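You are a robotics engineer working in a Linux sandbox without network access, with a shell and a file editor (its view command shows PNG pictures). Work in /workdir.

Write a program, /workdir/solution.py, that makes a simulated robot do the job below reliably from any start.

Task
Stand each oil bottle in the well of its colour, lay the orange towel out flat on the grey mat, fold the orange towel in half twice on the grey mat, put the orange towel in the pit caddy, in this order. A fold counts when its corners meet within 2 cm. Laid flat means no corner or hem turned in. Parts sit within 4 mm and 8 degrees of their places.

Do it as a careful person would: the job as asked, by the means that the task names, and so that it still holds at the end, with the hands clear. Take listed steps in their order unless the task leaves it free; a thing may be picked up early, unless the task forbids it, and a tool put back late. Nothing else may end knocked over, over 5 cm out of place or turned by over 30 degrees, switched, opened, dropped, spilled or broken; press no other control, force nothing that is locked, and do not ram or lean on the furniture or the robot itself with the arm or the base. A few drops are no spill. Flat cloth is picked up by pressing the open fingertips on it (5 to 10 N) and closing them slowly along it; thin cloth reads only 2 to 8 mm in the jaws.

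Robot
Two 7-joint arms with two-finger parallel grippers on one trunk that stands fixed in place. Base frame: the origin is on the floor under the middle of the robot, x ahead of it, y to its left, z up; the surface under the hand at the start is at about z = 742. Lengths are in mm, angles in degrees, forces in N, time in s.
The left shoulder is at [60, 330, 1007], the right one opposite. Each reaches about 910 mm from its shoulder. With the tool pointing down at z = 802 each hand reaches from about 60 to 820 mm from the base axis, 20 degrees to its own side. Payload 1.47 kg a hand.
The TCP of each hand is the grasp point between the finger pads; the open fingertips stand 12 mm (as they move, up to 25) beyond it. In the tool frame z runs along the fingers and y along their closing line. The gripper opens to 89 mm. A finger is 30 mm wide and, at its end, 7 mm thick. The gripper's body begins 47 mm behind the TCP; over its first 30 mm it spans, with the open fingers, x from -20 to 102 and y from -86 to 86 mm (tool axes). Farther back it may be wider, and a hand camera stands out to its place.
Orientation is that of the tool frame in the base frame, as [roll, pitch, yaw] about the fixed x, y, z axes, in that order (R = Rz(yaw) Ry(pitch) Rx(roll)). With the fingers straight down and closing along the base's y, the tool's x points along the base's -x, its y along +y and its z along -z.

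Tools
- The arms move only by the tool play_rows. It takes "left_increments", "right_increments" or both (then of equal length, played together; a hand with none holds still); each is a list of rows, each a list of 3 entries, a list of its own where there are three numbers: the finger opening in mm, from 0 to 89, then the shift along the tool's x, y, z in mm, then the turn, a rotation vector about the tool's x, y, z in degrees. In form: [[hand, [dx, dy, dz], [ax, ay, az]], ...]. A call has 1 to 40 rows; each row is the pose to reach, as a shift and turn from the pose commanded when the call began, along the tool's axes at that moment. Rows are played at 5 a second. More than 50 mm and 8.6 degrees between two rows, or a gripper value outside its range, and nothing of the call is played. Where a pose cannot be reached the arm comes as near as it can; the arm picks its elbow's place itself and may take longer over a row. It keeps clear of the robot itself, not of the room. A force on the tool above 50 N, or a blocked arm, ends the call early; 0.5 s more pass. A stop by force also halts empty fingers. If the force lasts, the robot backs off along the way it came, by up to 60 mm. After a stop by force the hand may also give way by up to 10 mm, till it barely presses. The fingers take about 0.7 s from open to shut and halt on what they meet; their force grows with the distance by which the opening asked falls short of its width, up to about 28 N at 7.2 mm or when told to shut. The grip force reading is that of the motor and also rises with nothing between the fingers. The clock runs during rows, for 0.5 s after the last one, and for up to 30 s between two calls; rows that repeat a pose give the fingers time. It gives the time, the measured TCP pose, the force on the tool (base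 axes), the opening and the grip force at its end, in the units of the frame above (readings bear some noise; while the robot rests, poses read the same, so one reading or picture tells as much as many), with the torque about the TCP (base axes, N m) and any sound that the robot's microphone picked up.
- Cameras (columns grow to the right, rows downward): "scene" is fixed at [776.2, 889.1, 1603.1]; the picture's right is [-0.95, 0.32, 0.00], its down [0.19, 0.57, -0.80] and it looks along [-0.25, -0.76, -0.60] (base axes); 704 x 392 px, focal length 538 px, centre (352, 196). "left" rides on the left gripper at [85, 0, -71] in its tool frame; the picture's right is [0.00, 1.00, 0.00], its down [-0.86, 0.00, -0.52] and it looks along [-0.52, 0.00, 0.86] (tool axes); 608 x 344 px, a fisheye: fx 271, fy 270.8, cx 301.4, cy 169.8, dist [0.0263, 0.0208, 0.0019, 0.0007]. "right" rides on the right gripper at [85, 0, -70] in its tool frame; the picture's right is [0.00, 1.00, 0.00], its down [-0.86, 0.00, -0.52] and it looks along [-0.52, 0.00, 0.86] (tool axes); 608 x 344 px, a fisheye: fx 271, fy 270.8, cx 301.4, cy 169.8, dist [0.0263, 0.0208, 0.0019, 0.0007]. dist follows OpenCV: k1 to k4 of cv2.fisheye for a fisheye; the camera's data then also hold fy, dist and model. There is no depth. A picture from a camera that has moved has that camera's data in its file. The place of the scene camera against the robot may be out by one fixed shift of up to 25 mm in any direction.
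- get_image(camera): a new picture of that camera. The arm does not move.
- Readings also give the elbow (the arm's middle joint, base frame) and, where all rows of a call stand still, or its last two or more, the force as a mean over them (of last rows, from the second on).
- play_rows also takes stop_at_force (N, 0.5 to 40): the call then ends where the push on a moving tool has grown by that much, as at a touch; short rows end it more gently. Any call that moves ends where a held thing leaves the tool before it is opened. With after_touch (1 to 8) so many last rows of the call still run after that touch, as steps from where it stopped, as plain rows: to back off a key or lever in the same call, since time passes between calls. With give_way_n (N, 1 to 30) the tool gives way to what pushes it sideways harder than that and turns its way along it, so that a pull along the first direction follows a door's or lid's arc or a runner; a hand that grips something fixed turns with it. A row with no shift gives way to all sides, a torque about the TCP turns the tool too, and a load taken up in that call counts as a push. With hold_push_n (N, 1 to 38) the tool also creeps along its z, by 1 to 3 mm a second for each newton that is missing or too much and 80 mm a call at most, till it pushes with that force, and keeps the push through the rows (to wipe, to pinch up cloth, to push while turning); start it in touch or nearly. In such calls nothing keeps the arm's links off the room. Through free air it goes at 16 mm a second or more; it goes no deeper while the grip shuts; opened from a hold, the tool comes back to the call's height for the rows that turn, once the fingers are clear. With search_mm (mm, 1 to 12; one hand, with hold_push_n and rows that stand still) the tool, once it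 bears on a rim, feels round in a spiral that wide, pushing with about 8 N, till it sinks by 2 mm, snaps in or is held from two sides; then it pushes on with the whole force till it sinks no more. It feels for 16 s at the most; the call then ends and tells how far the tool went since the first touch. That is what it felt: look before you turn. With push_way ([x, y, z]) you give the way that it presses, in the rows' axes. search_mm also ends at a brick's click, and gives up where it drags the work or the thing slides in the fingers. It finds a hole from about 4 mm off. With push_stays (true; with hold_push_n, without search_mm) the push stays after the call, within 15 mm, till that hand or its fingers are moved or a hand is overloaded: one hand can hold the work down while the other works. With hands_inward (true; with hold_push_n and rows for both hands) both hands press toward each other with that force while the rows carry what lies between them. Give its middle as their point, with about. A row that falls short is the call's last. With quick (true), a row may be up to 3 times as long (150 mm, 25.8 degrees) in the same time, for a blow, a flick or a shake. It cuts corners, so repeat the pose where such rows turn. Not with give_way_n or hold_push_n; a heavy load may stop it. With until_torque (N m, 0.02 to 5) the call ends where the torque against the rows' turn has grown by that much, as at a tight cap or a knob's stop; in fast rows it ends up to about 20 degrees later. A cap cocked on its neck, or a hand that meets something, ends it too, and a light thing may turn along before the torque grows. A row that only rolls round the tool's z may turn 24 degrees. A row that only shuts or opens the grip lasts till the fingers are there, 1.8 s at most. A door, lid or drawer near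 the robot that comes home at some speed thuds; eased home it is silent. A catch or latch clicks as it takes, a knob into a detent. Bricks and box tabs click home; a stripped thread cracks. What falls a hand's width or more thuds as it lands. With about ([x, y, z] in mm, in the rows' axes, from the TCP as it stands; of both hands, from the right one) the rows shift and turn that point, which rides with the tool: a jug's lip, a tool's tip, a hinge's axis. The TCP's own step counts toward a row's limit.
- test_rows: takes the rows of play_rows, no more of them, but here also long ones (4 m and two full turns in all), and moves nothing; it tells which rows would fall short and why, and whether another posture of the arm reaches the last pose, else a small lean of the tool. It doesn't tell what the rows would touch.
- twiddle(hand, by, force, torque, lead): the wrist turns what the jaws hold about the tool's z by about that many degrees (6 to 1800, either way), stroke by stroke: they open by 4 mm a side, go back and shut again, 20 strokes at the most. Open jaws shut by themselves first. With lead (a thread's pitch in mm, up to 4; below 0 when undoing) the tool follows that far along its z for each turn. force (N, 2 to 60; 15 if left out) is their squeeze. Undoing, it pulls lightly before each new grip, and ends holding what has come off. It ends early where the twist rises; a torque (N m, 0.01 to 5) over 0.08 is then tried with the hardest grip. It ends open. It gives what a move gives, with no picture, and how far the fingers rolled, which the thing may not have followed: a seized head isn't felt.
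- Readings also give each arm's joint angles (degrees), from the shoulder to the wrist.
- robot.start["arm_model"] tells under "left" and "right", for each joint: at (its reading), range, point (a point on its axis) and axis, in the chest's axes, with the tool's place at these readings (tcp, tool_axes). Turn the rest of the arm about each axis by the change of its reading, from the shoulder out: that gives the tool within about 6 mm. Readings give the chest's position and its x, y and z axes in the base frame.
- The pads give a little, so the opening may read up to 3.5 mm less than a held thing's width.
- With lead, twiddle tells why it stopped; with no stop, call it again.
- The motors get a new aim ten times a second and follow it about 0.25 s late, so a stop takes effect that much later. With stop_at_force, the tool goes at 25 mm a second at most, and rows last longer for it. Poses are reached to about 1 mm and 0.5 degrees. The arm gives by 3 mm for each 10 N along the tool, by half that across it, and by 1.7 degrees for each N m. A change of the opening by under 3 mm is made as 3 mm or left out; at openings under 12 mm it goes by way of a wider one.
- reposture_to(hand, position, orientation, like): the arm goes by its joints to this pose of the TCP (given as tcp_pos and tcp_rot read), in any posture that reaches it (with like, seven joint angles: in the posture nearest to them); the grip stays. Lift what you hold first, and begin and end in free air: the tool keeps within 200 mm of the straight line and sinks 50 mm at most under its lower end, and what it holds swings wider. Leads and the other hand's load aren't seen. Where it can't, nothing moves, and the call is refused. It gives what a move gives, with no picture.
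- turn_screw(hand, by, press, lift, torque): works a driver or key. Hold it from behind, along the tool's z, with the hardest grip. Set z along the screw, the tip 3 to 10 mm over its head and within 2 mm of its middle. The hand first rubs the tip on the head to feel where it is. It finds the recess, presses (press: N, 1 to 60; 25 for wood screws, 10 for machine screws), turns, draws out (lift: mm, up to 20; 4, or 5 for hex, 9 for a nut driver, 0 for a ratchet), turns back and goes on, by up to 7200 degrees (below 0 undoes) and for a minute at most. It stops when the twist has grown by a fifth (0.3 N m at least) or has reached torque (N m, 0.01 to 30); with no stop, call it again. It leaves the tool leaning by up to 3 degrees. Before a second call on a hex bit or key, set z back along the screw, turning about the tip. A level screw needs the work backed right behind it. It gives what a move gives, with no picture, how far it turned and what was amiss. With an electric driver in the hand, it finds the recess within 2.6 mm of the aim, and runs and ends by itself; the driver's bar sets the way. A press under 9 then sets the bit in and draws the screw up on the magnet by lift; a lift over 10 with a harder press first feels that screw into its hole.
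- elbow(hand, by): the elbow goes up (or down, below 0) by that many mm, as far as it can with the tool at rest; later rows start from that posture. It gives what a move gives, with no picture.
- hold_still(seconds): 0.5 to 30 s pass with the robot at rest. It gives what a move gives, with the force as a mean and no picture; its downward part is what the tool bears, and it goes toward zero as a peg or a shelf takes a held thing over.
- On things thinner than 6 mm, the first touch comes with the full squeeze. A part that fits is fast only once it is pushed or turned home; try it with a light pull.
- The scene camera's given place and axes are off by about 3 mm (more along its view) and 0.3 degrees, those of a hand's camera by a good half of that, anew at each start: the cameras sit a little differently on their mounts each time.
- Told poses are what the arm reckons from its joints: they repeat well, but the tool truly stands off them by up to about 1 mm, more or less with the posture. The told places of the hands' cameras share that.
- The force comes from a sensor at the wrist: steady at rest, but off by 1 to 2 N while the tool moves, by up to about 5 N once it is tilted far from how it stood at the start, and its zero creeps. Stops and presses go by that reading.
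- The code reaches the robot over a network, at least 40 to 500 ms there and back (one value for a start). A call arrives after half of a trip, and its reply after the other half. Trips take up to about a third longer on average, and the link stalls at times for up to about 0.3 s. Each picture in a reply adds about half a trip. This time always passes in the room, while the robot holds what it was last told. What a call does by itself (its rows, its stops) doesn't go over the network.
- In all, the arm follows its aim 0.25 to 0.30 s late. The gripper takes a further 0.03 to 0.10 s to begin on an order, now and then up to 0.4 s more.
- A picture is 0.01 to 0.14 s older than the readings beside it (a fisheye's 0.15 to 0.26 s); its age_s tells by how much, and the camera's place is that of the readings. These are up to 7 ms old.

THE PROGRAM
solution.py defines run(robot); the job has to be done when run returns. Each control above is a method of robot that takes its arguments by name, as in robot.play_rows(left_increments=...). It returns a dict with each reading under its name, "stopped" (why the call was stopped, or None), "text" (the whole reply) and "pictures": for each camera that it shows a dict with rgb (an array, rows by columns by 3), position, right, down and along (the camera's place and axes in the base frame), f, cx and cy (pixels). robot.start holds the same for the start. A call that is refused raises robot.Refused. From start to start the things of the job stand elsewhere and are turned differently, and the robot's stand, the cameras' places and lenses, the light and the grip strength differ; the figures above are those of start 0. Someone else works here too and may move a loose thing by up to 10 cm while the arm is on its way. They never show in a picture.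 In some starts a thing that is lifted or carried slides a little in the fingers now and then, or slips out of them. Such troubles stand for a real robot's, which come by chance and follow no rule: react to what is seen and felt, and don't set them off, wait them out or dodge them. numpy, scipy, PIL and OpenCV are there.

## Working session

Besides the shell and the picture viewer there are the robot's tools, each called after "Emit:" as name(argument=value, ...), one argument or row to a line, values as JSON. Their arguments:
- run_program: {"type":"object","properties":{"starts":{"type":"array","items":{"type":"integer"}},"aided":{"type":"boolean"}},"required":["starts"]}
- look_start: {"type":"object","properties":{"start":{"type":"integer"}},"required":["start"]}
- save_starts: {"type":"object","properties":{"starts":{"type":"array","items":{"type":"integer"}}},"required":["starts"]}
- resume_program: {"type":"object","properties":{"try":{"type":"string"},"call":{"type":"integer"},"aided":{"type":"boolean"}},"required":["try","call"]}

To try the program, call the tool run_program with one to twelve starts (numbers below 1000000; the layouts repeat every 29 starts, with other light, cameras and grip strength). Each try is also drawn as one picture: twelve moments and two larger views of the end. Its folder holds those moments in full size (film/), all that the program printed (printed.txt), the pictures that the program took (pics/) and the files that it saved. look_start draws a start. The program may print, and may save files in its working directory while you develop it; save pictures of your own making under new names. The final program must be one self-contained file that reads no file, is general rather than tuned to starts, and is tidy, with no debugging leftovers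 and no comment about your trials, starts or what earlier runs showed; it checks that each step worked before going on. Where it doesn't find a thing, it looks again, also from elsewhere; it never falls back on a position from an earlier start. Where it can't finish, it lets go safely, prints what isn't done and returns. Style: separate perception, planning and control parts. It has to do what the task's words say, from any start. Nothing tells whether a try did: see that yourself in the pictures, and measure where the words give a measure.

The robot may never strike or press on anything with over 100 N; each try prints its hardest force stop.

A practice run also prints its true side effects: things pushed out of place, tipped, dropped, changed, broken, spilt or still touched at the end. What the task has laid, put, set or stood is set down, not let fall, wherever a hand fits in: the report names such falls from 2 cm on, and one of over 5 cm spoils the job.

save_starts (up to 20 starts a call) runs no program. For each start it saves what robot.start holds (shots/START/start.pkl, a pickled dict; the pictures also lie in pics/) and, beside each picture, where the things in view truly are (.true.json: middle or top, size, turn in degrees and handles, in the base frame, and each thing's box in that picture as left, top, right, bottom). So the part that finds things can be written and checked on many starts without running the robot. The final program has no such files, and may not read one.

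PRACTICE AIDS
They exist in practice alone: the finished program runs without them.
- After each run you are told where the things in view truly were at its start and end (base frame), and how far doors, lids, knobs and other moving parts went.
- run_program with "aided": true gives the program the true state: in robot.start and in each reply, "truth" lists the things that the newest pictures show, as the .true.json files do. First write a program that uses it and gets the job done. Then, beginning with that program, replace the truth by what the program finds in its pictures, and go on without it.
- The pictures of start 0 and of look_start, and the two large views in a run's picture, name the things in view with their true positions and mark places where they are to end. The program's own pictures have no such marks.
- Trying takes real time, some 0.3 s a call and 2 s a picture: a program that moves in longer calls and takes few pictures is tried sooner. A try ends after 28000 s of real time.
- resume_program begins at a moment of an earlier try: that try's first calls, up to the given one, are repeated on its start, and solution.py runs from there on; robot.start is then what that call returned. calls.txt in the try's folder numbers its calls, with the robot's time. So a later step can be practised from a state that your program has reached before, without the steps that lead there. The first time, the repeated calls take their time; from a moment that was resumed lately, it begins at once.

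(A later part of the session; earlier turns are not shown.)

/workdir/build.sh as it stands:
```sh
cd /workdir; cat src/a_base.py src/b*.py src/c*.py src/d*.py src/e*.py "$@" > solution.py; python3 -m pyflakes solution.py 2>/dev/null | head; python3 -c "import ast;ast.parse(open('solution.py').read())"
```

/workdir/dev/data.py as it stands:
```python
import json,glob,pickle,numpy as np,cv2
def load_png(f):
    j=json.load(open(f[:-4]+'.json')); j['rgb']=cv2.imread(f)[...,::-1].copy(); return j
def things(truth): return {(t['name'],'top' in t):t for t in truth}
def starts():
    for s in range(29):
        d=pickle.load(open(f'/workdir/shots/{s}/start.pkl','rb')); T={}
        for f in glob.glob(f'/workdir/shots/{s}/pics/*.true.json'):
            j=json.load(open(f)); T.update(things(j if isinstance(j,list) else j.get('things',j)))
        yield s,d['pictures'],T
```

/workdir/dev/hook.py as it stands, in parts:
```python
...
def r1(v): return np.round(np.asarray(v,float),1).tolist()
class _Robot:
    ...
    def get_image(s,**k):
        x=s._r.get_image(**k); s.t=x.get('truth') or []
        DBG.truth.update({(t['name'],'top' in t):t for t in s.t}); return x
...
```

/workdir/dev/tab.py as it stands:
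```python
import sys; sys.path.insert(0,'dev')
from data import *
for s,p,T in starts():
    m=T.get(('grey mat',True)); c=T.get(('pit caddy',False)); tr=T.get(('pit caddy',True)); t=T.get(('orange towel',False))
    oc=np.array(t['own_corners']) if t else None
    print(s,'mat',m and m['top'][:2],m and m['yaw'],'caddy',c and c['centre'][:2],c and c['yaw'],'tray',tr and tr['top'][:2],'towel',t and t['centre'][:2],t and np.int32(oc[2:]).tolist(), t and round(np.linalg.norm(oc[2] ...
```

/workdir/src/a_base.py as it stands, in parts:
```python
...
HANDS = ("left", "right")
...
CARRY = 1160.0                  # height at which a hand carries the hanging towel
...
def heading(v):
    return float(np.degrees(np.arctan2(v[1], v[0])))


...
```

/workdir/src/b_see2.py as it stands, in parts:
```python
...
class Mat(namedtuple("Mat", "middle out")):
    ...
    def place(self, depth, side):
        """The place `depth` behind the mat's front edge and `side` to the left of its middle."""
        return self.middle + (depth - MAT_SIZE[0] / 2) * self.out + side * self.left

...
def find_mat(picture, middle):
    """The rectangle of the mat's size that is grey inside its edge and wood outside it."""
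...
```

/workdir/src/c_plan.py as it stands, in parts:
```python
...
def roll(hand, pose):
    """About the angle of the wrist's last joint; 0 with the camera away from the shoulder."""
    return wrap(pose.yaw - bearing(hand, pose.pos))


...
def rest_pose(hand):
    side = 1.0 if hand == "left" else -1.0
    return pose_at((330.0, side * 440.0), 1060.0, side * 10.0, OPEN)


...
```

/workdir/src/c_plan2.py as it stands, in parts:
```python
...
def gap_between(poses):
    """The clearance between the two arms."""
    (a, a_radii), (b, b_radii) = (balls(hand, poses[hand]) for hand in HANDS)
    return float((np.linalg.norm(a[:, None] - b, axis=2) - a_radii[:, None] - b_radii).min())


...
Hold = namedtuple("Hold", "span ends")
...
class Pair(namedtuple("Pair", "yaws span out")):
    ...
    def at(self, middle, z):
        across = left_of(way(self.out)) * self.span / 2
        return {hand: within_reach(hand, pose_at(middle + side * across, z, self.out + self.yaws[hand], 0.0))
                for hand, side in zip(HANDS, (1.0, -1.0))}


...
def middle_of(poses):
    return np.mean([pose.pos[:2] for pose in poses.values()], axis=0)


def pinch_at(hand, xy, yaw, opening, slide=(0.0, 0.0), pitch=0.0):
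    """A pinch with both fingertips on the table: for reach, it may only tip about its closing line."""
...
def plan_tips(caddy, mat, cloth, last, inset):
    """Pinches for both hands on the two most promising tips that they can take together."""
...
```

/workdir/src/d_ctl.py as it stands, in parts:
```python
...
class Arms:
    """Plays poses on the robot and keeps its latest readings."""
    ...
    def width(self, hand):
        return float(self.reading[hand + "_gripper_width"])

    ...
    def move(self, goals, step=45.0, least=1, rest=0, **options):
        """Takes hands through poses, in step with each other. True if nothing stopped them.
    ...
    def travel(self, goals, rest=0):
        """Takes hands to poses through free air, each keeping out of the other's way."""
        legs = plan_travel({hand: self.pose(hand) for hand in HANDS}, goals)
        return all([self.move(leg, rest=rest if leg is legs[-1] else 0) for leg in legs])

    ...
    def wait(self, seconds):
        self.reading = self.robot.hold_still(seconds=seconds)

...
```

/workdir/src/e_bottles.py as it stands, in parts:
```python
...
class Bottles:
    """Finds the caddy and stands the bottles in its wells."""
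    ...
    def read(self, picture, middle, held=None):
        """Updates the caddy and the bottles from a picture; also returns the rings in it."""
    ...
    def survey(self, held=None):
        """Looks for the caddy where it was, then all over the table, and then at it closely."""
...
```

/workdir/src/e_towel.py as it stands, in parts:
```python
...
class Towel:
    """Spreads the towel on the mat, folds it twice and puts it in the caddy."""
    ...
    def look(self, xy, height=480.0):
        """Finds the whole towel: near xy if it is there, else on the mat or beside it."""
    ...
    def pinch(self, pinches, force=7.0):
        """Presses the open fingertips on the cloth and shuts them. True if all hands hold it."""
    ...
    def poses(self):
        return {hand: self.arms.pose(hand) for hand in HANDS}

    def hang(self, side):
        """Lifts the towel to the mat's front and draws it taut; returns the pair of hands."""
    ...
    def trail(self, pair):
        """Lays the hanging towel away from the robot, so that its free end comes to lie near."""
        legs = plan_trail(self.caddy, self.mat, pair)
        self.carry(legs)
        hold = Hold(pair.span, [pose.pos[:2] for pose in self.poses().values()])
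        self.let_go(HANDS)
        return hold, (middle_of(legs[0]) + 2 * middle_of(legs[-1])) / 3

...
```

View /workdir/pics/m.png

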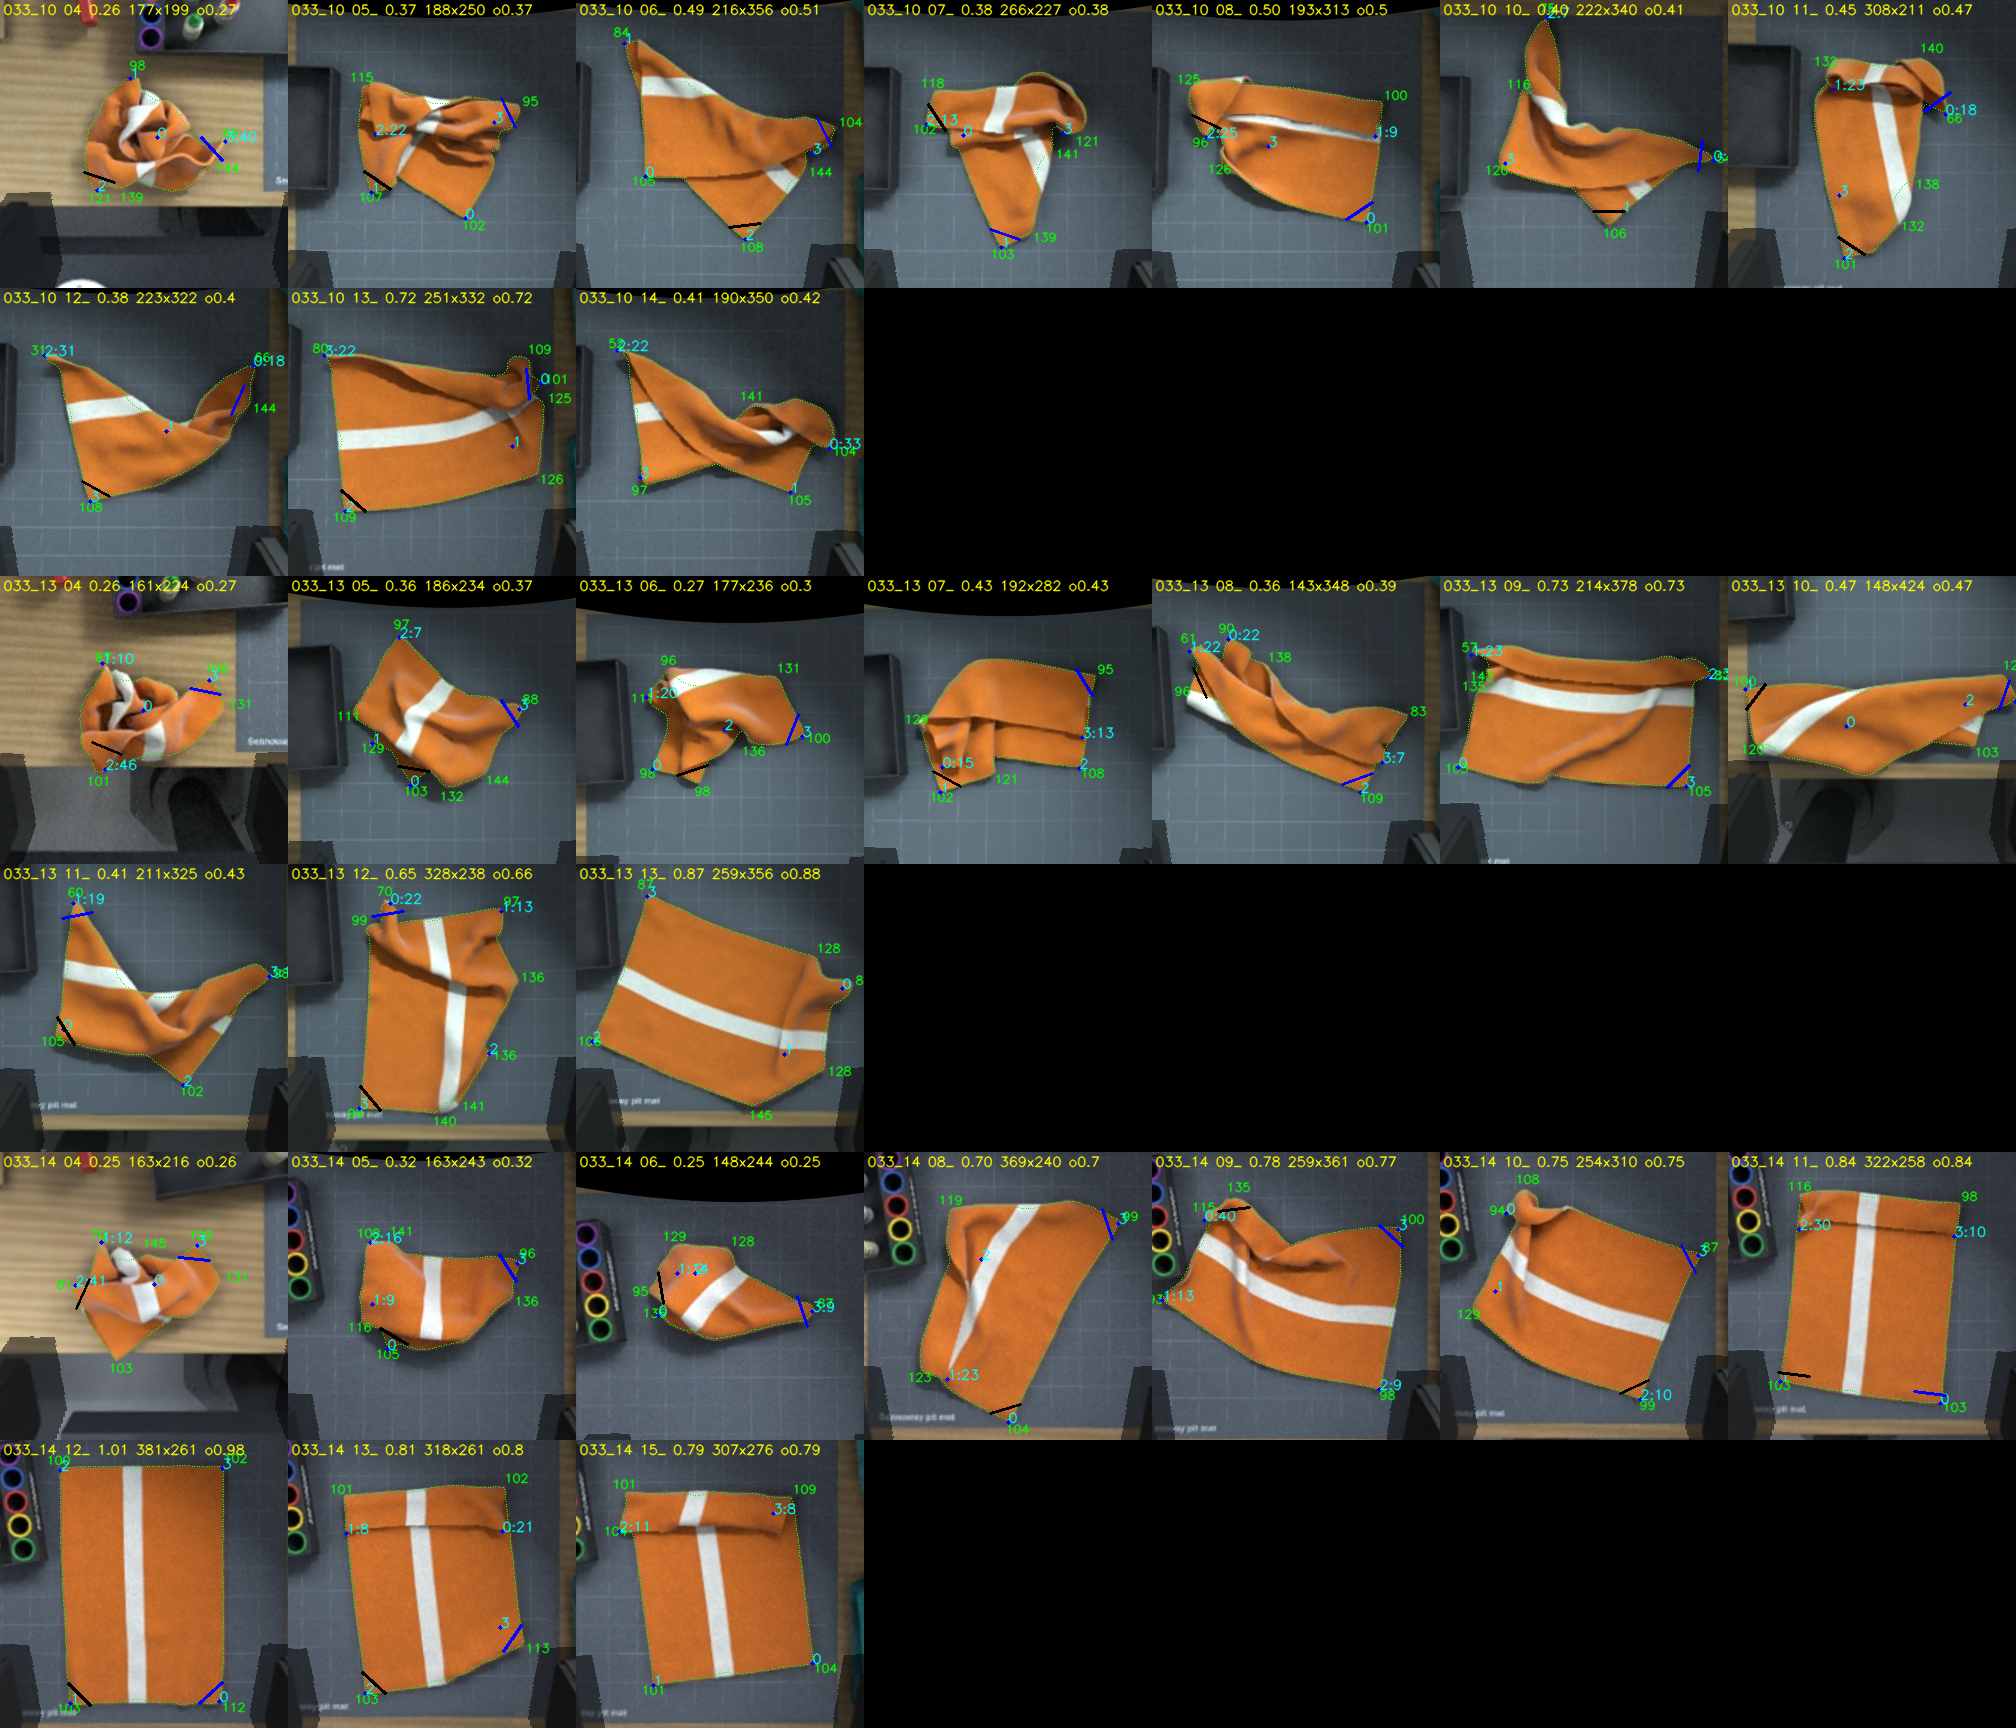

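```bash
cd /workdir; grep -n "get_image" runs/033_start7/calls.txt | head -20; head -5 runs/033_start7/calls.txt; grep -A22 "^pic 8 " runs/033_start7/log.txt | cut -c1-330; grep -n "wallx\|force" runs/033_start19/log.txt | grep -v "stop_at_force" | cut -c1-400 | head; python3 - <<'E'
import re
for s in (6,7,8,10,12,13,14,17,19,22):
    L=open(f'/workdir/runs/033_start{s}/log.txt').read()
    e=[(int(m[0]),int(m[1]),int(m[2])) for m in re.findall(r' e\[(-?\d+), (-?\d+), (-?\d+)\]',L)]
    print(s,sorted(e)[:3])
E
```

```text
4:4 9.8 s get_image
6:6 12.2 s get_image
9:9 17.7 s get_image
11:11 20.8 s get_image
20:20 47.1 s get_image
36:36 85.3 s get_image
38:38 87.0 s get_image
57:57 134.7 s get_image
77:77 178.5 s get_image
96:96 223.6 s get_image
115:115 275.7 s get_image
134:134 324.4 s get_image
153:153 372.8 s get_image
172:172 418.3 s get_image
1 3.3 s reposture_to
2 6.9 s reposture_to
3 9.7 s play_rows
4 9.8 s get_image
5 12.1 s play_rows
pic 8 right [[445, -117, 744], [664, -142, 761], [333, -281, 744], [487, -463, 762]] 0.48
flat? 219 359 0.463 [70.2, 79.5, 1.3, 1.1]
tips [([489.7, -464.9], 57), ([665.9, -142.7], 73), ([446.2, -119.1], 109), ([334.9, -280.5], 100)] 0.6
PINCH {'left': ([352.6, -283.4, 767.0], -9, [0.0, -0.0]), 'right': ([485.1, -448.2, 765.8], 285, [-4.7, 17.4])}
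   . 140.5 play l17 [356.0, -283.0, 915.2] F[0.0, 0.3, -0.3] w55.5/0.1 q[42, 57, 48, 52, -39, 84, 70] e[229, 123, 1139] r17 [486.0, -448.4, 915.4] F[-0.1, -0.2, 0.1] w55.1/0.0 q[-21, 6, -2, 118, 15, 68, 45] e[138, -360, 1293]   
   . 141.7 play l2 [351.7, -283.4, 826.2] F[0.1, 0.2, -0.4] w55.5/0.1 q[40, 61, 47, 62, -42, 73, 73] e[245, 125, 1117] r2 [484.8, -448.1, 825.2] F[-0.2, -0.1, 0.2] w55.1/0.0 q[-20, 14, -1, 123, 18, 55, 40] e[175, -373, 1278]   
   . 145.2 play l15 [353.0, -284.2, 767.6] F[0.2, 0.0, 1.2] w55.5/1.2 q[40, 65, 44, 64, -44, 67, 74] e[251, 120, 1097] {'stop_at_force': 2.5} stopped in row 15 (left hand): the force on the tool changed by as much as was asked;  now lies on the row's line, as far along as the tool got 
   . 148.6 play r15 [485.6, -448.3, 767.1] F[-0.3, 0.1, 0.6] w55.1/0.5 q[-20, 22, -1, 124, 21, 47, 38] e[207, -386, 1260] {'stop_at_force': 2.5} stopped in row 14 (right hand): the force on the tool changed by as much as was asked;  now lies on the row's line, as far along as the tool got 
   . 149.9 play l3 [353.1, -284.7, 766.5] F[-0.6, 1.7, 5.6] w55.9/1.4 q[40, 65, 44, 64, -44, 66, 74] e[250, 120, 1095] r3 [485.9, -448.1, 766.7] F[-1.0, -0.9, 9.1] w55.9/2.3 q[-20, 22, -1, 124, 20, 47, 38] e[206, -385, 1260] {'hold_push_n': 7.0}  
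   . 151.4 play l6 [354.7, -285.7, 769.2] F[-0.4, 0.4, 2.6] w37.4/0.2 q[40, 65, 44, 64, -44, 66, 75] e[250, 120, 1098] r6 [485.7, -449.0, 769.2] F[-0.1, -0.1, -0.2] w37.7/0.0 q[-20, 21, -1, 124, 20, 47, 38] e[204, -383, 1260] {'hold_push_n': 7.0} stopped in row 2 (right hand): the held thing left the tool;  is now the measured o
   . 153.3 play l6 [354.9, -286.0, 769.3] F[1.9, -1.7, 7.0] w6.3/5.2 q[40, 65, 44, 64, -44, 66, 74] e[251, 120, 1098] r6 [485.5, -449.4, 769.5] F[-4.9, -1.1, 9.1] w4.8/6.7 q[-20, 21, -1, 124, 20, 47, 38] e[204, -383, 1260] {'hold_push_n': 7.0}  
   . 155.3 play l6 [354.1, -286.0, 933.5] F[0.6, -0.6, -0.3] w6.3/4.5 q[45, 56, 45, 50, -36, 85, 69] e[219, 117, 1142] r6 [486.1, -447.9, 935.5] F[-1.2, 0.7, -0.1] w4.4/6.4 q[-20, 5, -3, 116, 15, 71, 46] e[131, -358, 1295]   
   . 157.8 play l9 [373.4, -219.0, 1160.0] F[0.2, -1.1, -0.2] w6.3/4.4 q[29, 36, 61, 53, -36, 92, 27] e[207, 196, 1228] r9 [374.3, -427.3, 1160.7] F[0.0, 1.3, 0.0] w4.4/6.4 q[-22, -26, 4, 109, 2, 96, 94] e[-12, -296, 1294]   
   . 159.1 play l3 [327.3, -172.1, 1160.5] F[0.6, -2.0, -0.3] w6.3/5.2 q[26, 31, 63, 58, -30, 101, 29] e[194, 213, 1246] r3 [327.0, -381.8, 1159.7] F[-0.3, 2.3, -0.3] w4.4/6.5 q[-21, -36, 6, 117, 4, 100, 98] e[-60, -278, 1274]   
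   . 160.3 play l39 [327.6, -169.4, 1160.2] F[0.2, -2.1, -0.2] w6.3/4.6 q[24, 30, 63, 59, -29, 101, 29] e[194, 216, 1248] r39 [327.5, -384.2, 1159.2] F[-0.1, 1.0, -0.5] w4.4/6.3 q[-21, -36, 6, 116, 3, 100, 97] e[-58, -278, 1275] {'stop_at_force': 2.0} stopped in row 3 (left hand): the force on the tool changed by as much as was 
   . 162.0 play l5 [236.9, -171.9, 1159.9] F[0.7, -0.7, -0.5] w6.3/4.5 q[29, 26, 64, 63, -24, 104, 37] e[167, 215, 1258] r5 [236.4, -382.0, 1160.2] F[-0.2, 0.4, -0.8] w4.4/6.2 q[-21, -51, 2, 124, 2, 107, 94] e[-122, -256, 1231]   
   . 163.0 play l2 [236.2, -172.3, 1133.5] F[0.4, -0.4, -0.4] w6.3/4.6 q[24, 24, 65, 72, -22, 97, 37] e[166, 229, 1266] r2 [237.1, -381.6, 1134.4] F[-0.4, 0.4, -0.6] w4.4/6.1 q[-22, -54, 2, 130, 2, 104, 94] e[-130, -253, 1222]   
   . 165.8 play l11 [396.0, -171.9, 1008.2] F[-0.1, -0.3, -0.4] w6.3/5.0 q[18, 38, 59, 74, -32, 85, 26] e[239, 223, 1220] r11 [396.2, -382.0, 1008.0] F[0.0, 0.3, -0.2] w4.4/6.2 q[-22, -27, 11, 136, 5, 71, 99] e[-17, -287, 1291]   
   . 168.7 play l11 [527.2, -171.3, 848.8] F[0.4, -1.0, -0.2] w6.3/4.3 q[25, 60, 46, 57, -40, 76, 16] e[292, 181, 1119] r11 [527.1, -382.4, 848.5] F[0.2, 0.4, -0.1] w4.4/6.2 q[-21, 10, 15, 126, -4, 44, 110] e[157, -353, 1286]   
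   . 170.1 play l4 [527.9, -171.2, 787.2] F[0.3, -1.0, -0.1] w6.3/4.1 q[23, 65, 46, 61, -44, 70, 18] e[303, 184, 1098] r4 [526.4, -381.6, 786.9] F[0.0, 0.3, 1.5] w4.4/5.9 q[-20, 17, 13, 128, -7, 35, 112] e[192, -365, 1271]   
   . 172.0 play l3 [527.2, -171.7, 786.1] F[0.3, 0.2, -0.4] w55.5/0.0 q[23, 65, 46, 61, -44, 70, 18] e[303, 183, 1098] r3 [526.6, -382.3, 786.3] F[0.1, -0.1, -0.5] w55.5/0.2 q[-20, 18, 13, 128, -7, 35, 112] e[193, -364, 1271]   
   . 174.0 play l6 [527.7, -171.5, 936.7] F[0.2, -0.1, -0.3] w55.5/0.1 q[29, 57, 46, 46, -38, 88, 13] e[274, 169, 1135] r6 [526.7, -381.5, 936.5] F[-0.1, -0.1, -0.2] w55.5/0.1 q[-20, 2, 14, 120, 0, 58, 108] e[120, -339, 1297]   
   . 178.4 play l19 [329.6, 440.4, 1059.6] F[0.2, 0.2, -0.1] w86.6/0.0 q[-45, -39, 16, 134, 10, 84, -24] e[-30, 217, 1267] r19 [419.3, -277.3, 1125.2] F[-0.9, -0.3, -1.7] w87.0/0.0 q[2, -39, 6, 131, 1, 66, 7] e[-82, -330, 1268]   
104:   . 239.4 play l6 [399.9, -213.4, 770.0] F[-0.1, 0.3, 0.9] w8.8/0.8 q[-100, -41, 157, 103, 28, 22, -10] e[119, 106, 1195] r6 [598.5, -227.0, 767.1] F[0.4, 0.5, 0.4] w12.2/7.9 q[20, 31, -10, 110, 8, 39, -29] e[248, -271, 1229] {'hold_push_n': 7.0} stopped in row 5 (left hand): the force on the tool passed its limit at 50 N (the readings are from after the stop);  is now the measured one 
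6 [(-169, -299, 1195), (-130, 272, 1229), (-127, -295, 1236)]
7 [(-208, -235, 1096), (-205, -279, 1134), (-201, -217, 1095)]
8 [(-200, -341, 1151), (-188, -259, 1154), (-174, -306, 1188)]
10 [(-180, -252, 1163), (-163, -189, 1145), (-134, 305, 1231)]
12 [(-103, 259, 1246), (-83, 307, 1266), (-80, -258, 1260)]
13 [(-104, 319, 1253), (-91, 317, 1263), (-89, -337, 1264)]
14 [(-123, -275, 1235), (-122, -211, 1209), (-95, 275, 1255)]
17 [(-161, -237, 1183), (-131, -135, 1124), (-117, -240, 1228)]
19 [(-212, -290, 1120), (-206, -270, 1124), (-198, -283, 1148)]
22 [(-147, -291, 1216), (-143, -320, 1224), (-134, -297, 1229)]
```

```bash
cd /workdir; sed -n 95,106p runs/033_start19/log.txt | cut -c1-300; grep -B2 -A1 "e\[-161" runs/033_start17/log.txt | cut -c1-300; python3 dev/tab.py | head -32; python3 - <<'E'
import pickle
d=pickle.load(open('/workdir/shots/0/start.pkl','rb'))
for h in ('left',):
    print(d['arm_model'][h])
E
```

```text
pic 8 right [[383, -200, 744], [608, -218, 759], [301, -396, 744], [511, -513, 753]] 0.48
flat? 228 303 0.444 [32.7, 54.4, 1.2, 0.5]
tips [([305.1, -391.8], 104), ([509.7, -506.7], 61), ([612.7, -217.8], 70), ([385.5, -199.2], 100)] 0.5
PINCH {'left': ([396.6, -212.5, 765.8], -50, [11.6, -13.8]), 'right': ([597.8, -227.9, 767.0], 34, [0.0, 0.0])}
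   . 221.3 play l15 [396.4, -212.2, 915.4] F[0.0, 0.6, 0.2] w55.6/0.0 q[-97, -26, 152, 101, 14, 39, 0] e[104, 165, 1250] r15 [597.5, -227.4, 916.5] F[-0.1, 0.2, 0.0] w55.3/0.0 q[22, 18, -12, 103, 4, 60, -26] e[192, -288, 1269]   
   . 222.6 play l2 [396.5, -212.4, 826.0] F[0.1, 0.6, 0.1] w55.6/0.2 q[-98, -34, 154, 104, 23, 28, -6] e[110, 130, 1222] r2 [597.4, -228.7, 826.3] F[0.1, 0.2, -0.1] w55.3/0.0 q[21, 25, -12, 109, 6, 47, -28] e[222, -278, 1251]   
   . 226.2 play l15 [397.3, -212.8, 766.8] F[-0.1, 0.4, 0.7] w55.6/0.2 q[-100, -41, 158, 103, 28, 22, -9] e[119, 106, 1195] {'stop_at_force': 2.5} stopped in row 14 (left hand): the force on the tool changed by as much as was asked;  now lies on the row's line, as far along as the tool got 
   . 229.9 play r15 [597.0, -228.2, 763.7] F[-0.3, 0.4, 0.4] w55.3/0.2 q[20, 32, -10, 110, 8, 39, -29] e[249, -271, 1229] {'stop_at_force': 2.5} stopped in row 15 (right hand): the force on the tool changed by as much as was asked;  now lies on the row's line, as far along as the tool got 
   . 231.2 play l3 [398.0, -213.6, 766.7] F[-2.7, 3.5, 6.6] w56.3/1.3 q[-100, -42, 157, 103, 28, 22, -9] e[119, 105, 1194] r3 [597.5, -228.6, 763.4] F[-4.0, -0.5, 7.9] w56.0/2.5 q[20, 32, -10, 110, 8, 39, -29] e[250, -271, 1228] {'hold_push_n': 7.0}  
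   . 239.4 play l6 [399.9, -213.4, 770.0] F[-0.1, 0.3, 0.9] w8.8/0.8 q[-100, -41, 157, 103, 28, 22, -10] e[119, 106, 1195] r6 [598.5, -227.0, 767.1] F[0.4, 0.5, 0.4] w12.2/7.9 q[20, 31, -10, 110, 8, 39, -29] e[248, -271, 1229] {'hold_push_n': 7.0} stopped in row 5 (left hand): the force on the tool 
   . 241.8 play l6 [400.5, -214.3, 769.6] F[0.7, 1.7, 6.9] w4.9/22.3 q[-100, -42, 157, 103, 28, 23, -10] e[118, 105, 1193] r6 [599.0, -226.6, 766.7] F[-1.3, 1.9, 8.7] w8.8/22.0 q[20, 32, -9, 110, 8, 39, -29] e[248, -272, 1229] {'hold_push_n': 7.0}  
   . 243.8 play l6 [399.2, -214.6, 935.0] F[-0.1, 0.5, 0.0] w4.9/22.5 q[-91, -27, 145, 98, 18, 43, -3] e[94, 160, 1248] r6 [597.9, -228.6, 931.9] F[-0.3, 0.2, -0.1] w8.0/21.0 q[20, 16, -11, 102, 4, 62, -26] e[188, -292, 1273]   
   . 92.0 play l37 [422.3, 52.8, 1159.7] F[0.2, -0.8, 0.0] w6.5/11.0 q[6, -1, 31, 86, 1, 95, -19] e[96, 299, 1301] r37 [424.8, -362.1, 1159.3] F[0.0, 1.0, -0.1] w7.3/16.7 q[-23, -19, 14, 104, 4, 95, 74] e[20, -299, 1299] {'stop_at_force': 2.0} stopped in row 35 (left hand): the force on the tool cha
   . 94.7 play l11 [402.6, 142.9, 1159.6] F[-0.2, -0.7, 0.1] w6.0/10.7 q[3, -16, 20, 100, 5, 94, -53] e[27, 313, 1302] r11 [262.2, -242.2, 1159.6] F[0.3, 0.4, -0.2] w7.3/16.9 q[-21, -52, 20, 121, 16, 108, 101] e[-117, -240, 1228]   
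   . 97.4 play l10 [403.6, 141.8, 972.7] F[-0.7, -0.1, 0.0] w5.2/19.6 q[5, -16, 22, 132, 7, 64, -53] e[24, 314, 1302] r10 [262.8, -240.4, 973.0] F[0.1, 0.3, -0.1] w7.3/16.4 q[-17, -62, 29, 155, 26, 85, 99] e[-161, -237, 1183]   
   . 100.2 play l11 [562.9, 84.7, 867.2] F[-0.4, -0.5, 0.7] w5.2/20.3 q[8, 24, 21, 104, -10, 54, -43] e[220, 289, 1254] r11 [422.8, -299.2, 866.1] F[0.3, 0.4, -0.1] w7.3/16.6 q[-38, -15, 43, 147, 15, 46, 97] e[50, -276, 1300]   
0 mat [565.0, -305.0] 90.0 caddy [676.0, 47.0] -89.0 tray [696.0, 47.0] towel [386.0, 120.0] [[405, 220, 757], [407, 7, 743]] 213
1 mat [465.0, -255.0] 90.0 caddy [631.0, 4.0] -166.0 tray [636.0, -16.0] towel [323.0, 154.0] [[356, 238, 776], [361, 19, 743]] 222
2 mat [465.0, -205.0] 90.0 caddy [576.0, 67.0] 158.0 tray [568.0, 48.0] towel [279.0, 206.0] [[294, 303, 757], [359, 97, 743]] 216
3 mat [515.0, -305.0] 90.0 caddy [639.0, 53.0] -87.0 tray [659.0, 54.0] towel [344.0, 18.0] [[400, 90, 757], [358, -112, 766]] 207
4 mat [515.0, -155.0] 90.0 caddy [574.0, 115.0] 172.0 tray [572.0, 95.0] towel [284.0, 255.0] [[320, 332, 784], [330, 103, 764]] 230
5 mat [465.0, -205.0] 90.0 caddy [588.0, 162.0] -90.0 tray [608.0, 162.0] towel [308.0, 214.0] [[200, 278, 743], [359, 115, 746]] 228
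6 mat [515.0, -105.0] 90.0 caddy [679.0, 182.0] -75.0 tray [698.0, 187.0] towel [347.0, 299.0] [[374, 385, 769], [402, 175, 743]] 213
7 mat [465.0, -255.0] 90.0 caddy [524.0, 37.0] -166.0 tray [529.0, 17.0] towel [243.0, 109.0] [[304, 156, 759], [268, 2, 743]] 159
8 mat [515.0, -255.0] 90.0 caddy [716.0, 80.0] -100.0 tray [735.0, 76.0] towel [318.0, 158.0] [[381, 230, 794], [320, 6, 751]] 236
9 mat [565.0, -105.0] 90.0 caddy [708.0, 249.0] -87.0 tray [728.0, 250.0] towel [366.0, 283.0] [[383, 374, 758], [446, 166, 744]] 218
10 mat [515.0, -205.0] 90.0 caddy [575.0, 100.0] 179.0 tray [574.0, 80.0] towel [346.0, 224.0] [[270, 304, 748], [353, 107, 782]] 216
11 mat [615.0, -205.0] 90.0 caddy [742.0, 153.0] -91.0 tray [762.0, 152.0] towel [460.0, 227.0] [[486, 316, 791], [509, 102, 743]] 221
12 mat [515.0, -305.0] 90.0 caddy [643.0, -43.0] -139.0 tray [656.0, -58.0] towel [338.0, 22.0] [[346, 116, 756], [374, -113, 744]] 231
13 mat [615.0, -205.0] 90.0 caddy [679.0, 99.0] -176.0 tray [681.0, 79.0] towel [420.0, 191.0] [[355, 242, 788], [482, 80, 743]] 211
14 mat [565.0, -105.0] 90.0 caddy [647.0, 188.0] 9.0 tray [644.0, 207.0] towel [390.0, 329.0] [[402, 430, 783], [462, 247, 743]] 197
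15 mat [565.0, -155.0] 90.0 caddy [626.0, 98.0] -85.0 tray [646.0, 99.0] towel [377.0, 258.0] [[409, 333, 758], [429, 130, 743]] 205
16 mat [565.0, -155.0] 90.0 caddy [735.0, 143.0] -123.0 tray [752.0, 132.0] towel [369.0, 294.0] [[378, 371, 763], [443, 231, 752]] 155
17 mat [565.0, -155.0] 90.0 caddy [724.0, 194.0] -91.0 tray [744.0, 194.0] towel [380.0, 258.0] [[303, 271, 774], [424, 118, 750]] 197
18 mat [515.0, -255.0] 90.0 caddy [645.0, 30.0] 76.0 tray [625.0, 34.0] towel [337.0, 67.0] [[384, 154, 772], [397, -41, 744]] 197
19 mat [465.0, -305.0] 90.0 caddy [545.0, -20.0] -175.0 tray [547.0, -40.0] towel [307.0, 91.0] [[344, 165, 775], [330, -63, 759]] 229
20 mat [465.0, -105.0] 90.0 caddy [588.0, 262.0] -90.0 tray [608.0, 262.0] towel [258.0, 333.0] [[317, 398, 755], [260, 205, 771]] 202
21 mat [615.0, -155.0] 90.0 caddy [678.0, 102.0] 78.0 tray [658.0, 106.0] towel [418.0, 245.0] [[478, 308, 784], [381, 90, 761]] 240
22 mat [565.0, -155.0] 90.0 caddy [695.0, 163.0] -98.0 tray [715.0, 160.0] towel [337.0, 214.0] [[264, 244, 756], [424, 136, 743]] 193
23 mat [465.0, -105.0] 90.0 caddy [686.0, 209.0] -179.0 tray [686.0, 189.0] towel [322.0, 206.0] [[255, 205, 766], [421, 112, 744]] 192
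24 mat [465.0, -255.0] 90.0 caddy [633.0, 51.0] 178.0 tray [633.0, 30.0] towel [283.0, 153.0] [[217, 189, 793], [295, 7, 750]] 203
25 mat [565.0, -255.0] 90.0 caddy [705.0, 103.0] -86.0 tray [725.0, 104.0] towel [399.0, 68.0] [[439, 156, 771], [443, -71, 745]] 229
26 mat [565.0, -255.0] 90.0 caddy [671.0, 30.0] -21.0 tray [678.0, 49.0] towel [379.0, 120.0] [[411, 195, 755], [423, -12, 743]] 208
27 mat [465.0, -255.0] 90.0 caddy [672.0, 86.0] -92.0 tray [692.0, 85.0] towel [297.0, 151.0] [[298, 241, 751], [388, 66, 743]] 197
28 mat [515.0, -255.0] 90.0 caddy [612.0, 76.0] -104.0 tray [631.0, 72.0] towel [299.0, 170.0] [[360, 228, 771], [285, 30, 743]] 214
{'at': [39.37, -15.23, -13.96, 115.8, -3.65, 78.96, -153.33], 'range': [[-175.0, 175.0], [-116.0, 118.0], [-175.0, 175.0], [-3.0, 181.0], [-175.0, 175.0], [-95.0, 178.0], [-175.0, 175.0]], 'point': [[60.0, 330.0, 0.0], [60.0, 330.0, 0.0], [0.5, 378.8, 282.7], [46.5, 357.4, 296.1], [362.6, 204.8, 306.8], [362.6, 204.8, 306.8], [430.7, 170.7, 209.9]], 'axis': [[0.0, 0.0, -1.0], [0.6343, 0.7731, 0.0], [0.2031, -0.1666, -0.9649], [0.4356, 0.8979, -0.0634], [-0.8779, 0.4393, 0.1904], [0.4474, 0.8943, -0.0009], [-0.0006, 0.0013, 1.0]], 'slides': [False, False, False, False, False, False, False], 'tcp': [430.7, 170.5, 60.1], 'tool_axes': [[-1.0, -0.0017, -0.0006], [-0.0017, 1.0, -0.0013], [0.0006, -0.0013, -1.0]]}
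```

```bash
cd /workdir; sed -n 1,254p src/b_see.py | grep -n "class Caddy" ; sed -n '/^class Caddy/,/^def find_row/p' src/b_see.py; cat src/e_bottles.py
```

```text
167:class Caddy(namedtuple("Caddy", "middle row side order")):
class Caddy(namedtuple("Caddy", "middle row side order")):
    """`middle` is the middle well, `row` the direction in which the wells follow `order`,
    and `side` says whether the tray lies to the left (1) or right (-1) of that direction."""

    @property
    def inward(self):
        return self.side * left_of(self.row)

    @property
    def tray(self):
        return self.middle + WELLS_TO_TRAY * self.inward

    def well(self, colour):
        return self.middle + (self.order.index(colour) - 2) * WELL_PITCH * self.row

    def outline(self, margin=0.0):
        centre = self.middle + WELLS_TO_MIDDLE * self.inward
        long, short = np.array(CADDY_SIZE) / 2 + margin
        return np.array([centre + a * long * self.inward + b * short * self.row
                         for a, b in ((-1, -1), (-1, 1), (1, 1), (1, -1))])

    def distance(self, xy):
        """How far a place lies outside the caddy; below 0 inside it."""
        return -cv2.pointPolygonTest(np.float32(self.outline()), (float(xy[0]), float(xy[1])), True)


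def fit_row(places, indices):
    """Middle and direction of the row of wells through places with known numbers."""
    places, along = np.array(places), (np.array(indices) - 2.0) * WELL_PITCH
    row = unit((along - along.mean()) @ (places - places.mean(0)))
    return places.mean(0) - along.mean() * row, row


def find_row(rings):
# ======================================================================================
# The job
# ======================================================================================

class GiveUp(Exception):
    """A step can't be finished."""


class Bottles:
    """Finds the caddy and stands the bottles in its wells."""

    SWEEP = ((600.0, 120.0), (740.0, 60.0), (580.0, -80.0), (660.0, 290.0), (450.0, 120.0))
    OPENING = 46.0

    def __init__(self, arms):
        self.arms = arms
        self.caddy = None
        self.standing = {}

    def read(self, picture, middle, held=None):
        """Updates the caddy and the bottles from a picture; also returns the rings in it."""
        rings = find_rings(picture, middle, 320.0)
        standing = find_standing(picture, middle, 320.0)
        standing.pop(held, None)
        if self.caddy:
            caddy = refit_caddy(self.caddy, rings, standing)
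        else:
            row = find_row(rings)
            caddy = row and read_caddy(picture, row)
        if caddy:
            self.caddy, self.standing = caddy, standing
        return bool(caddy), rings

    def survey(self, held=None):
        """Looks for the caddy where it was, then all over the table, and then at it closely."""
        def view(xy, height, turn=0.0):
            pose = view_pose("left", xy, height, bearing("left", xy) + turn)
            pose = pose._replace(grip=self.arms.grip["left"] if held else OPEN)
            return self.read(self.arms.look("left", pose), xy, held)

        def closely(turn=0.0):
            return view(self.caddy.tray - 70.0 * self.caddy.inward, 300.0, turn)[0]

        if self.caddy and closely():
            return
        for xy in self.SWEEP:
            found, rings = view(xy, 430.0)
            named = [ring.xy for ring in rings if ring.colour]
            for turn in (0.0, 50.0, -50.0):
                if not found and len(named) >= 2:
                    found = view(np.median(named, axis=0), 300.0, turn)[0]
            if found and (closely() or closely(50.0)):
                return
        raise GiveUp("the caddy was not found")

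    def left_to_do(self):
        return [colour for colour in self.caddy.order if colour not in self.standing
                or norm(self.standing[colour] - self.caddy.well(colour)) > 6.0]

    def holds(self, hand):
        return 20.0 < self.arms.width(hand) < 31.0

    def pick(self, grasp, colour):
        """Takes an upright bottle; returns where its foot is in the tool's frame, or None."""
        arms, hand, xy = self.arms, grasp.hand, self.standing[colour]

        def over(lift, grip=self.OPENING):
            return bottle_pose(grasp, xy, grasp.pick_yaw, lift, grip)

        picture = arms.look(hand, drawn_in(hand, over(OVER_BOTTLES)))
        seen = find_standing(picture, xy, 60.0).get(colour)
        if seen is None or norm(seen - xy) > 15.0:
            return None
        xy = self.standing[colour] = seen
        arms.move({hand: over(48.0)}, step=25.0)
        if arms.move({hand: over(0.0)}, step=5.0, stop_at_force=5.0):
            arms.set_grip([hand], 0.0, least=3)
            foot = arms.turn(hand).inv().apply([0.0, 0.0, FLOOR - arms.pose(hand).pos[2]])
            if self.holds(hand) and arms.move({hand: over(OVER_BOTTLES, 0.0)}, step=25.0):
                return foot
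        self.let_go(hand)
        return None

    def let_go(self, hand):
        self.arms.set_grip([hand], self.OPENING - 4.0, least=2)
        rise = FLOOR + GRIP_HEIGHT + OVER_BOTTLES - self.arms.pose(hand).pos[2]
        self.arms.shift([hand], z=max(rise, 0.0), step=25.0)

    def find_well(self, grasp, colour):
        """Carries a bottle over its well; returns the well's exact place."""
        for _ in range(3):
            well = self.caddy.well(colour)
            pose = bottle_pose(grasp, well, grasp.place_yaw, OVER_BOTTLES, 0.0)
            picture = self.arms.look(grasp.hand, drawn_in(grasp.hand, pose))
            if not self.holds(grasp.hand):
                break
            for ring in find_rings(picture, well, 60.0):
                if ring.colour in (colour, None) and norm(ring.xy - well) < 10.0:
                    return ring.xy
            self.survey(held=colour)
        return None

    def seat(self, grasp, colour, foot, well):
        """Lines the held bottle up with its well and lowers it in. True once it stands in it."""
        arms, hand = self.arms, grasp.hand
        across = way(grasp.place_yaw), left_of(way(grasp.place_yaw))
        seated = bottle_pose(grasp, well, grasp.place_yaw, 0.0, 0.0)
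        arms.move({hand: shifted(seated, z=RIM - FLOOR + 22.0)}, step=25.0)
        if not arms.move({hand: shifted(seated, z=RIM - FLOOR + 3.0)}, step=5.0, rest=2, stop_at_force=3.0):
            arms.shift([hand], z=4.0, rest=2)
        for trial in ((0, 0), (0, 0), (-1, 0), (1, 0), (0, 1), (0, -1), (-2, 0), (2, 0)):
            for _ in range(2):
                if not self.holds(hand):
                    return False
                place = arms.pose(hand).pos + arms.turn(hand).apply(foot)
                miss = miss_of_foot(arms.picture(hand), place, well, colour)
                if miss is None:
                    return False
                miss = miss + 1.1 * (np.array(trial) @ across)
                dbg('   miss',r1(np.array(across)@miss),trial)
                if norm(miss) < 0.5:
                    break
                arms.shift([hand], miss, rest=2)
                if norm(miss) < 2.0:
                    break
            above = arms.pose(hand)
            m0=np.array(arms.reading[hand+'_moment']); f0=arms.force(hand)
            ok=arms.shift([hand], z=-12.0, step=1.5, stop_at_force=3.0)
            if not ok:
                arms.wait(0.5); m=np.array(arms.reading[hand+'_moment'])-m0; f=arms.force(hand)-f0
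                dbg('   rim F',r1(f),'M',m.round(3),'contact',r1(np.array(across)@(np.array([-m[1],m[0]])*1000/f[2])))
            else:
                arms.shift([hand], z=seated.pos[2] - 4.0 - arms.pose(hand).pos[2], step=4.0, stop_at_force=5.0)
            if arms.pose(hand).pos[2] < seated.pos[2] + 12.0:
                print(colour[0],'in',trial,round(arms.pose(hand).pos[2]-seated.pos[2],1),end='; ')
                return True
            print('rim',end=' ')
            arms.shift([hand], z=above.pos[2] - arms.pose(hand).pos[2], rest=2)
        return False

    def put_back(self, grasp, xy):
        arms, hand = self.arms, grasp.hand
        print('put back',end=' ')
        arms.shift([hand], z=max(FLOOR + GRIP_HEIGHT + OVER_BOTTLES - arms.pose(hand).pos[2], 0.0))
        arms.move({hand: [bottle_pose(grasp, xy, grasp.pick_yaw, lift, 0.0) for lift in (OVER_BOTTLES, 30.0)]}, step=25.0)
        arms.move({hand: bottle_pose(grasp, xy, grasp.pick_yaw, -5.0, 0.0)}, step=4.0, stop_at_force=4.0)

    def stand(self, colour):
        grasp = plan_bottle(self.caddy, self.standing[colour], colour, ["left"])
        dbg(colour,grasp)
        foot = self.pick(grasp, colour)
        if foot is None:
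            print('no pick',colour,end=' ')
            return False
        home = np.array([self.caddy.row, self.caddy.inward]) @ (self.standing[colour] - self.caddy.middle)
        well = self.find_well(grasp, colour)
        done = well is not None and self.seat(grasp, colour, foot, well)
        if not done and self.holds(grasp.hand):
            self.put_back(grasp, self.caddy.middle + home @ [self.caddy.row, self.caddy.inward])
        self.let_go(grasp.hand)
        return done

    def stand_all(self):
        for _ in range(6):
            self.survey()
            colours = self.left_to_do()
            dbg('survey',self.caddy,self.standing,colours)
            if not colours:
                return
            missing=[c for c in colours if c not in self.standing]
            if missing: print('missing',missing)
            colours=[c for c in colours if c in self.standing]
            if not colours: break
            grasp = plan_bottle(self.caddy, self.caddy.tray, self.caddy.order[2], ["left"])
            for colour in colours if way(grasp.place_yaw) @ self.caddy.row > 0 else colours[::-1]:
                if not self.stand(colour):
                    break
        raise GiveUp("not every bottle stands in its well")
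```

```bash
cd /workdir; cat > dev/e35.py <<'E'
def rel(T,tag):
    A=T.arms; A.wait(1.0)
    x=A.robot._r.get_image(camera='scene'); t=[t for t in x['truth'] if t['name']=='orange towel'][0]
    im=np.array(x['pictures']['scene']['rgb'])[...,::-1]; cv2.imwrite(f's_{tag}.png',im)
    P=T.poses(); m=middle_of(P)
    c=np.array(t['own_corners'],float); c[:,:2]-=m; c[:,2]-=P['left'].pos[2]-25
    low=c[np.argsort(c[:,2])[:2]]; low=low[np.argsort(-low[:,1])]
    print(tag,np.int32(low).tolist(),[round(p.yaw) for p in P.values()],r1([A.width(h) for h in HANDS]))
def run(robot):
    A=Arms(robot)
    B=Bottles(A); A.travel({'right':rest_pose('right')}); B.survey()
    T=Towel(A,B.caddy); T.find_mat()
    cloth=T.look(T.mat.place(200,0))
    tips=cloth.tips()
    if cloth.spread>0.9:
        near=sorted(tips,key=lambda t:t.xy[0])[:2]; near.sort(key=lambda t:-t.xy[1])
        pin={h:pinch_at(h,t.xy+18*t.inward,heading(t.inward),56.) for h,t in zip(HANDS,near)}
    else:
        pin=plan_tips(T.caddy,T.mat,cloth,Hold(404,[np.array([527,-382.]),np.array([650,-150.])]),18.)
    print(T.pinch(pin))
    pair=T.hang(0.); print(pair)
    front=T.mat.place(170,0)
    A.move(pair.at(front,CARRY)); rel(T,'a')
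    for k,(l,r) in enumerate(((45,-45),(90,-90),(0,0),(-45,45),(-90,90),(0,0))):
        p=pair._replace(yaws={'left':pair.yaws['left']+l,'right':pair.yaws['right']+r},span=pair.span-(10 if l else 0))
        q=p.at(front,CARRY)
        if max(abs(roll(h,q[h])) for h in HANDS)>160 or gap_between(q)<10: print('skip',l,r); continue
        A.move(q); rel(T,f'{k}_{l}')
    T.trail(pair); T.look(T.mat.place(200,0))
E
sh build.sh dev/e35.py dev/hook.py
```

```text
(no output)
```

Emit:
resume_program(
  try="033_start7",
  call=57,
  aided=true,
)

```text
start 7: the program ran to its end; ended at 226 s after 48 calls; force stops 0; side effects: none; picture: runs/034_start7/film.png
truly, at the start (base frame, mm): pit caddy middle [524.0, 37.0, 761.0], turned -166.0 degrees; green capped oil middle [457.0, 74.0, 792.0], turned -166.0 degrees; yellow capped oil middle [566.0, 101.0, 792.0], turned -166.0 degrees; red capped oil middle [496.0, 32.0, 793.0], turned -166.0 degrees; blue capped oil middle [512.0, 87.0, 792.0], turned -166.0 degrees; purple capped oil middle [551.0, 46.0, 793.0], turned -166.0 degrees; orange towel middle [243.0, 109.0, 760.0], its own corners [[240.0, 72.0, 743.0], [345.0, 126.0, 749.0], [304.0, 156.0, 759.0], [268.0, 2.0, 743.0]], 28% lying open; grey mat top [465.0, -255.0, 741.0], turned 90.0 degrees; pit caddy top [529.0, 17.0, 745.0], turned 14.0 degrees; red tape gun middle [624.0, 302.0, 769.0], turned 10.0 degrees; brown spares carton right bottom flap middle [499.0, 465.0, 744.0], turned to -0.0 degrees (shut 90.0, open 0.0); brown spares carton back bottom flap middle [495.0, 495.0, 751.0], turned to 0.0 degrees (shut 90.0, open 0.0)
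truly, at the end (base frame, mm): pit caddy middle [524.0, 37.0, 761.0], turned -166.0 degrees; green capped oil middle [457.0, 74.0, 792.0], turned -166.0 degrees; yellow capped oil middle [566.0, 101.0, 792.0], turned -166.0 degrees; red capped oil middle [496.0, 32.0, 793.0], turned -166.0 degrees; blue capped oil middle [512.0, 87.0, 792.0], turned -166.0 degrees; purple capped oil middle [551.0, 46.0, 793.0], turned -166.0 degrees; orange towel middle [429.0, -259.0, 754.0], its own corners [[362.0, -124.0, 744.0], [589.0, -163.0, 749.0], [283.0, -316.0, 744.0], [480.0, -445.0, 769.0]], 47% lying open; grey mat top [465.0, -255.0, 741.0], turned 90.0 degrees; pit caddy top [529.0, 17.0, 745.0], turned 14.0 degrees; brown spares carton back bottom flap middle [495.0, 495.0, 751.0], turned to 0.0 degrees (shut 90.0, open 0.0); brown spares carton right bottom flap middle [499.0, 465.0, 744.0], turned to -0.0 degrees (shut 90.0, open 0.0); brown spares carton back wall middle [582.0, 495.0, 751.0], turned to 178.0 degrees (shut 90.0, open 0.0); brown spares carton right wall middle [582.0, 465.0, 744.0], turned to 2.0 degrees (shut 90.0, open 0.0); brown spares carton front bottom flap middle [495.0, 635.0, 742.0], turned to 0.0 degrees (shut 90.0, open 0.0); brown spares carton left bottom flap middle [499.0, 665.0, 748.0], turned to 0.0 degrees (shut 90.0, open 0.0)
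truly, parts that move: brown spares carton right bottom flap turns from 90 (shut) to 0 (open) degrees: -0 at the start, -0 to -0 on the way, -0 at the end; brown spares carton back bottom flap turns from 90 (shut) to 0 (open) degrees: 0 at the start, 0 to 0 on the way, 0 at the end; brown spares carton back wall turns from 90 (shut) to 0 (open) degrees: 178 at the start, 178 to 178 on the way, 178 at the end; brown spares carton right wall turns from 90 (shut) to 0 (open) degrees: 2 at the start, 2 to 2 on the way, 2 at the end; brown spares carton front bottom flap turns from 90 (shut) to 0 (open) degrees: 0 at the start, 0 to 0 on the way, 0 at the end; brown spares carton left bottom flap turns from 90 (shut) to 0 (open) degrees: 0 at the start, 0 to 0 on the way, 0 at the end
True
Pair(yaws={'left': 49.334743668383, 'right': -46.164907265057735}, span=432.70502618502104, out=0.0)
a [[-24, 91, -139], [-20, -82, -168]] [49, -46] [7.8, 3.0]
0_45 [[-14, 98, -149], [-8, -89, -177]] [94, -91] [6.3, 3.0]
skip 90 -90
2_0 [[-26, 91, -140], [-21, -86, -169]] [49, -46] [7.8, 3.0]
3_-45 [[-48, 82, -126], [-27, -82, -160]] [5, -1] [7.8, 3.0]
4_-90 [[-44, 73, -114], [-27, -77, -146]] [-41, 44] [3.3, 3.0]
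5_0 [[-36, 88, -149], [-34, -89, -172]] [49, -46] [3.0, 2.2]
```

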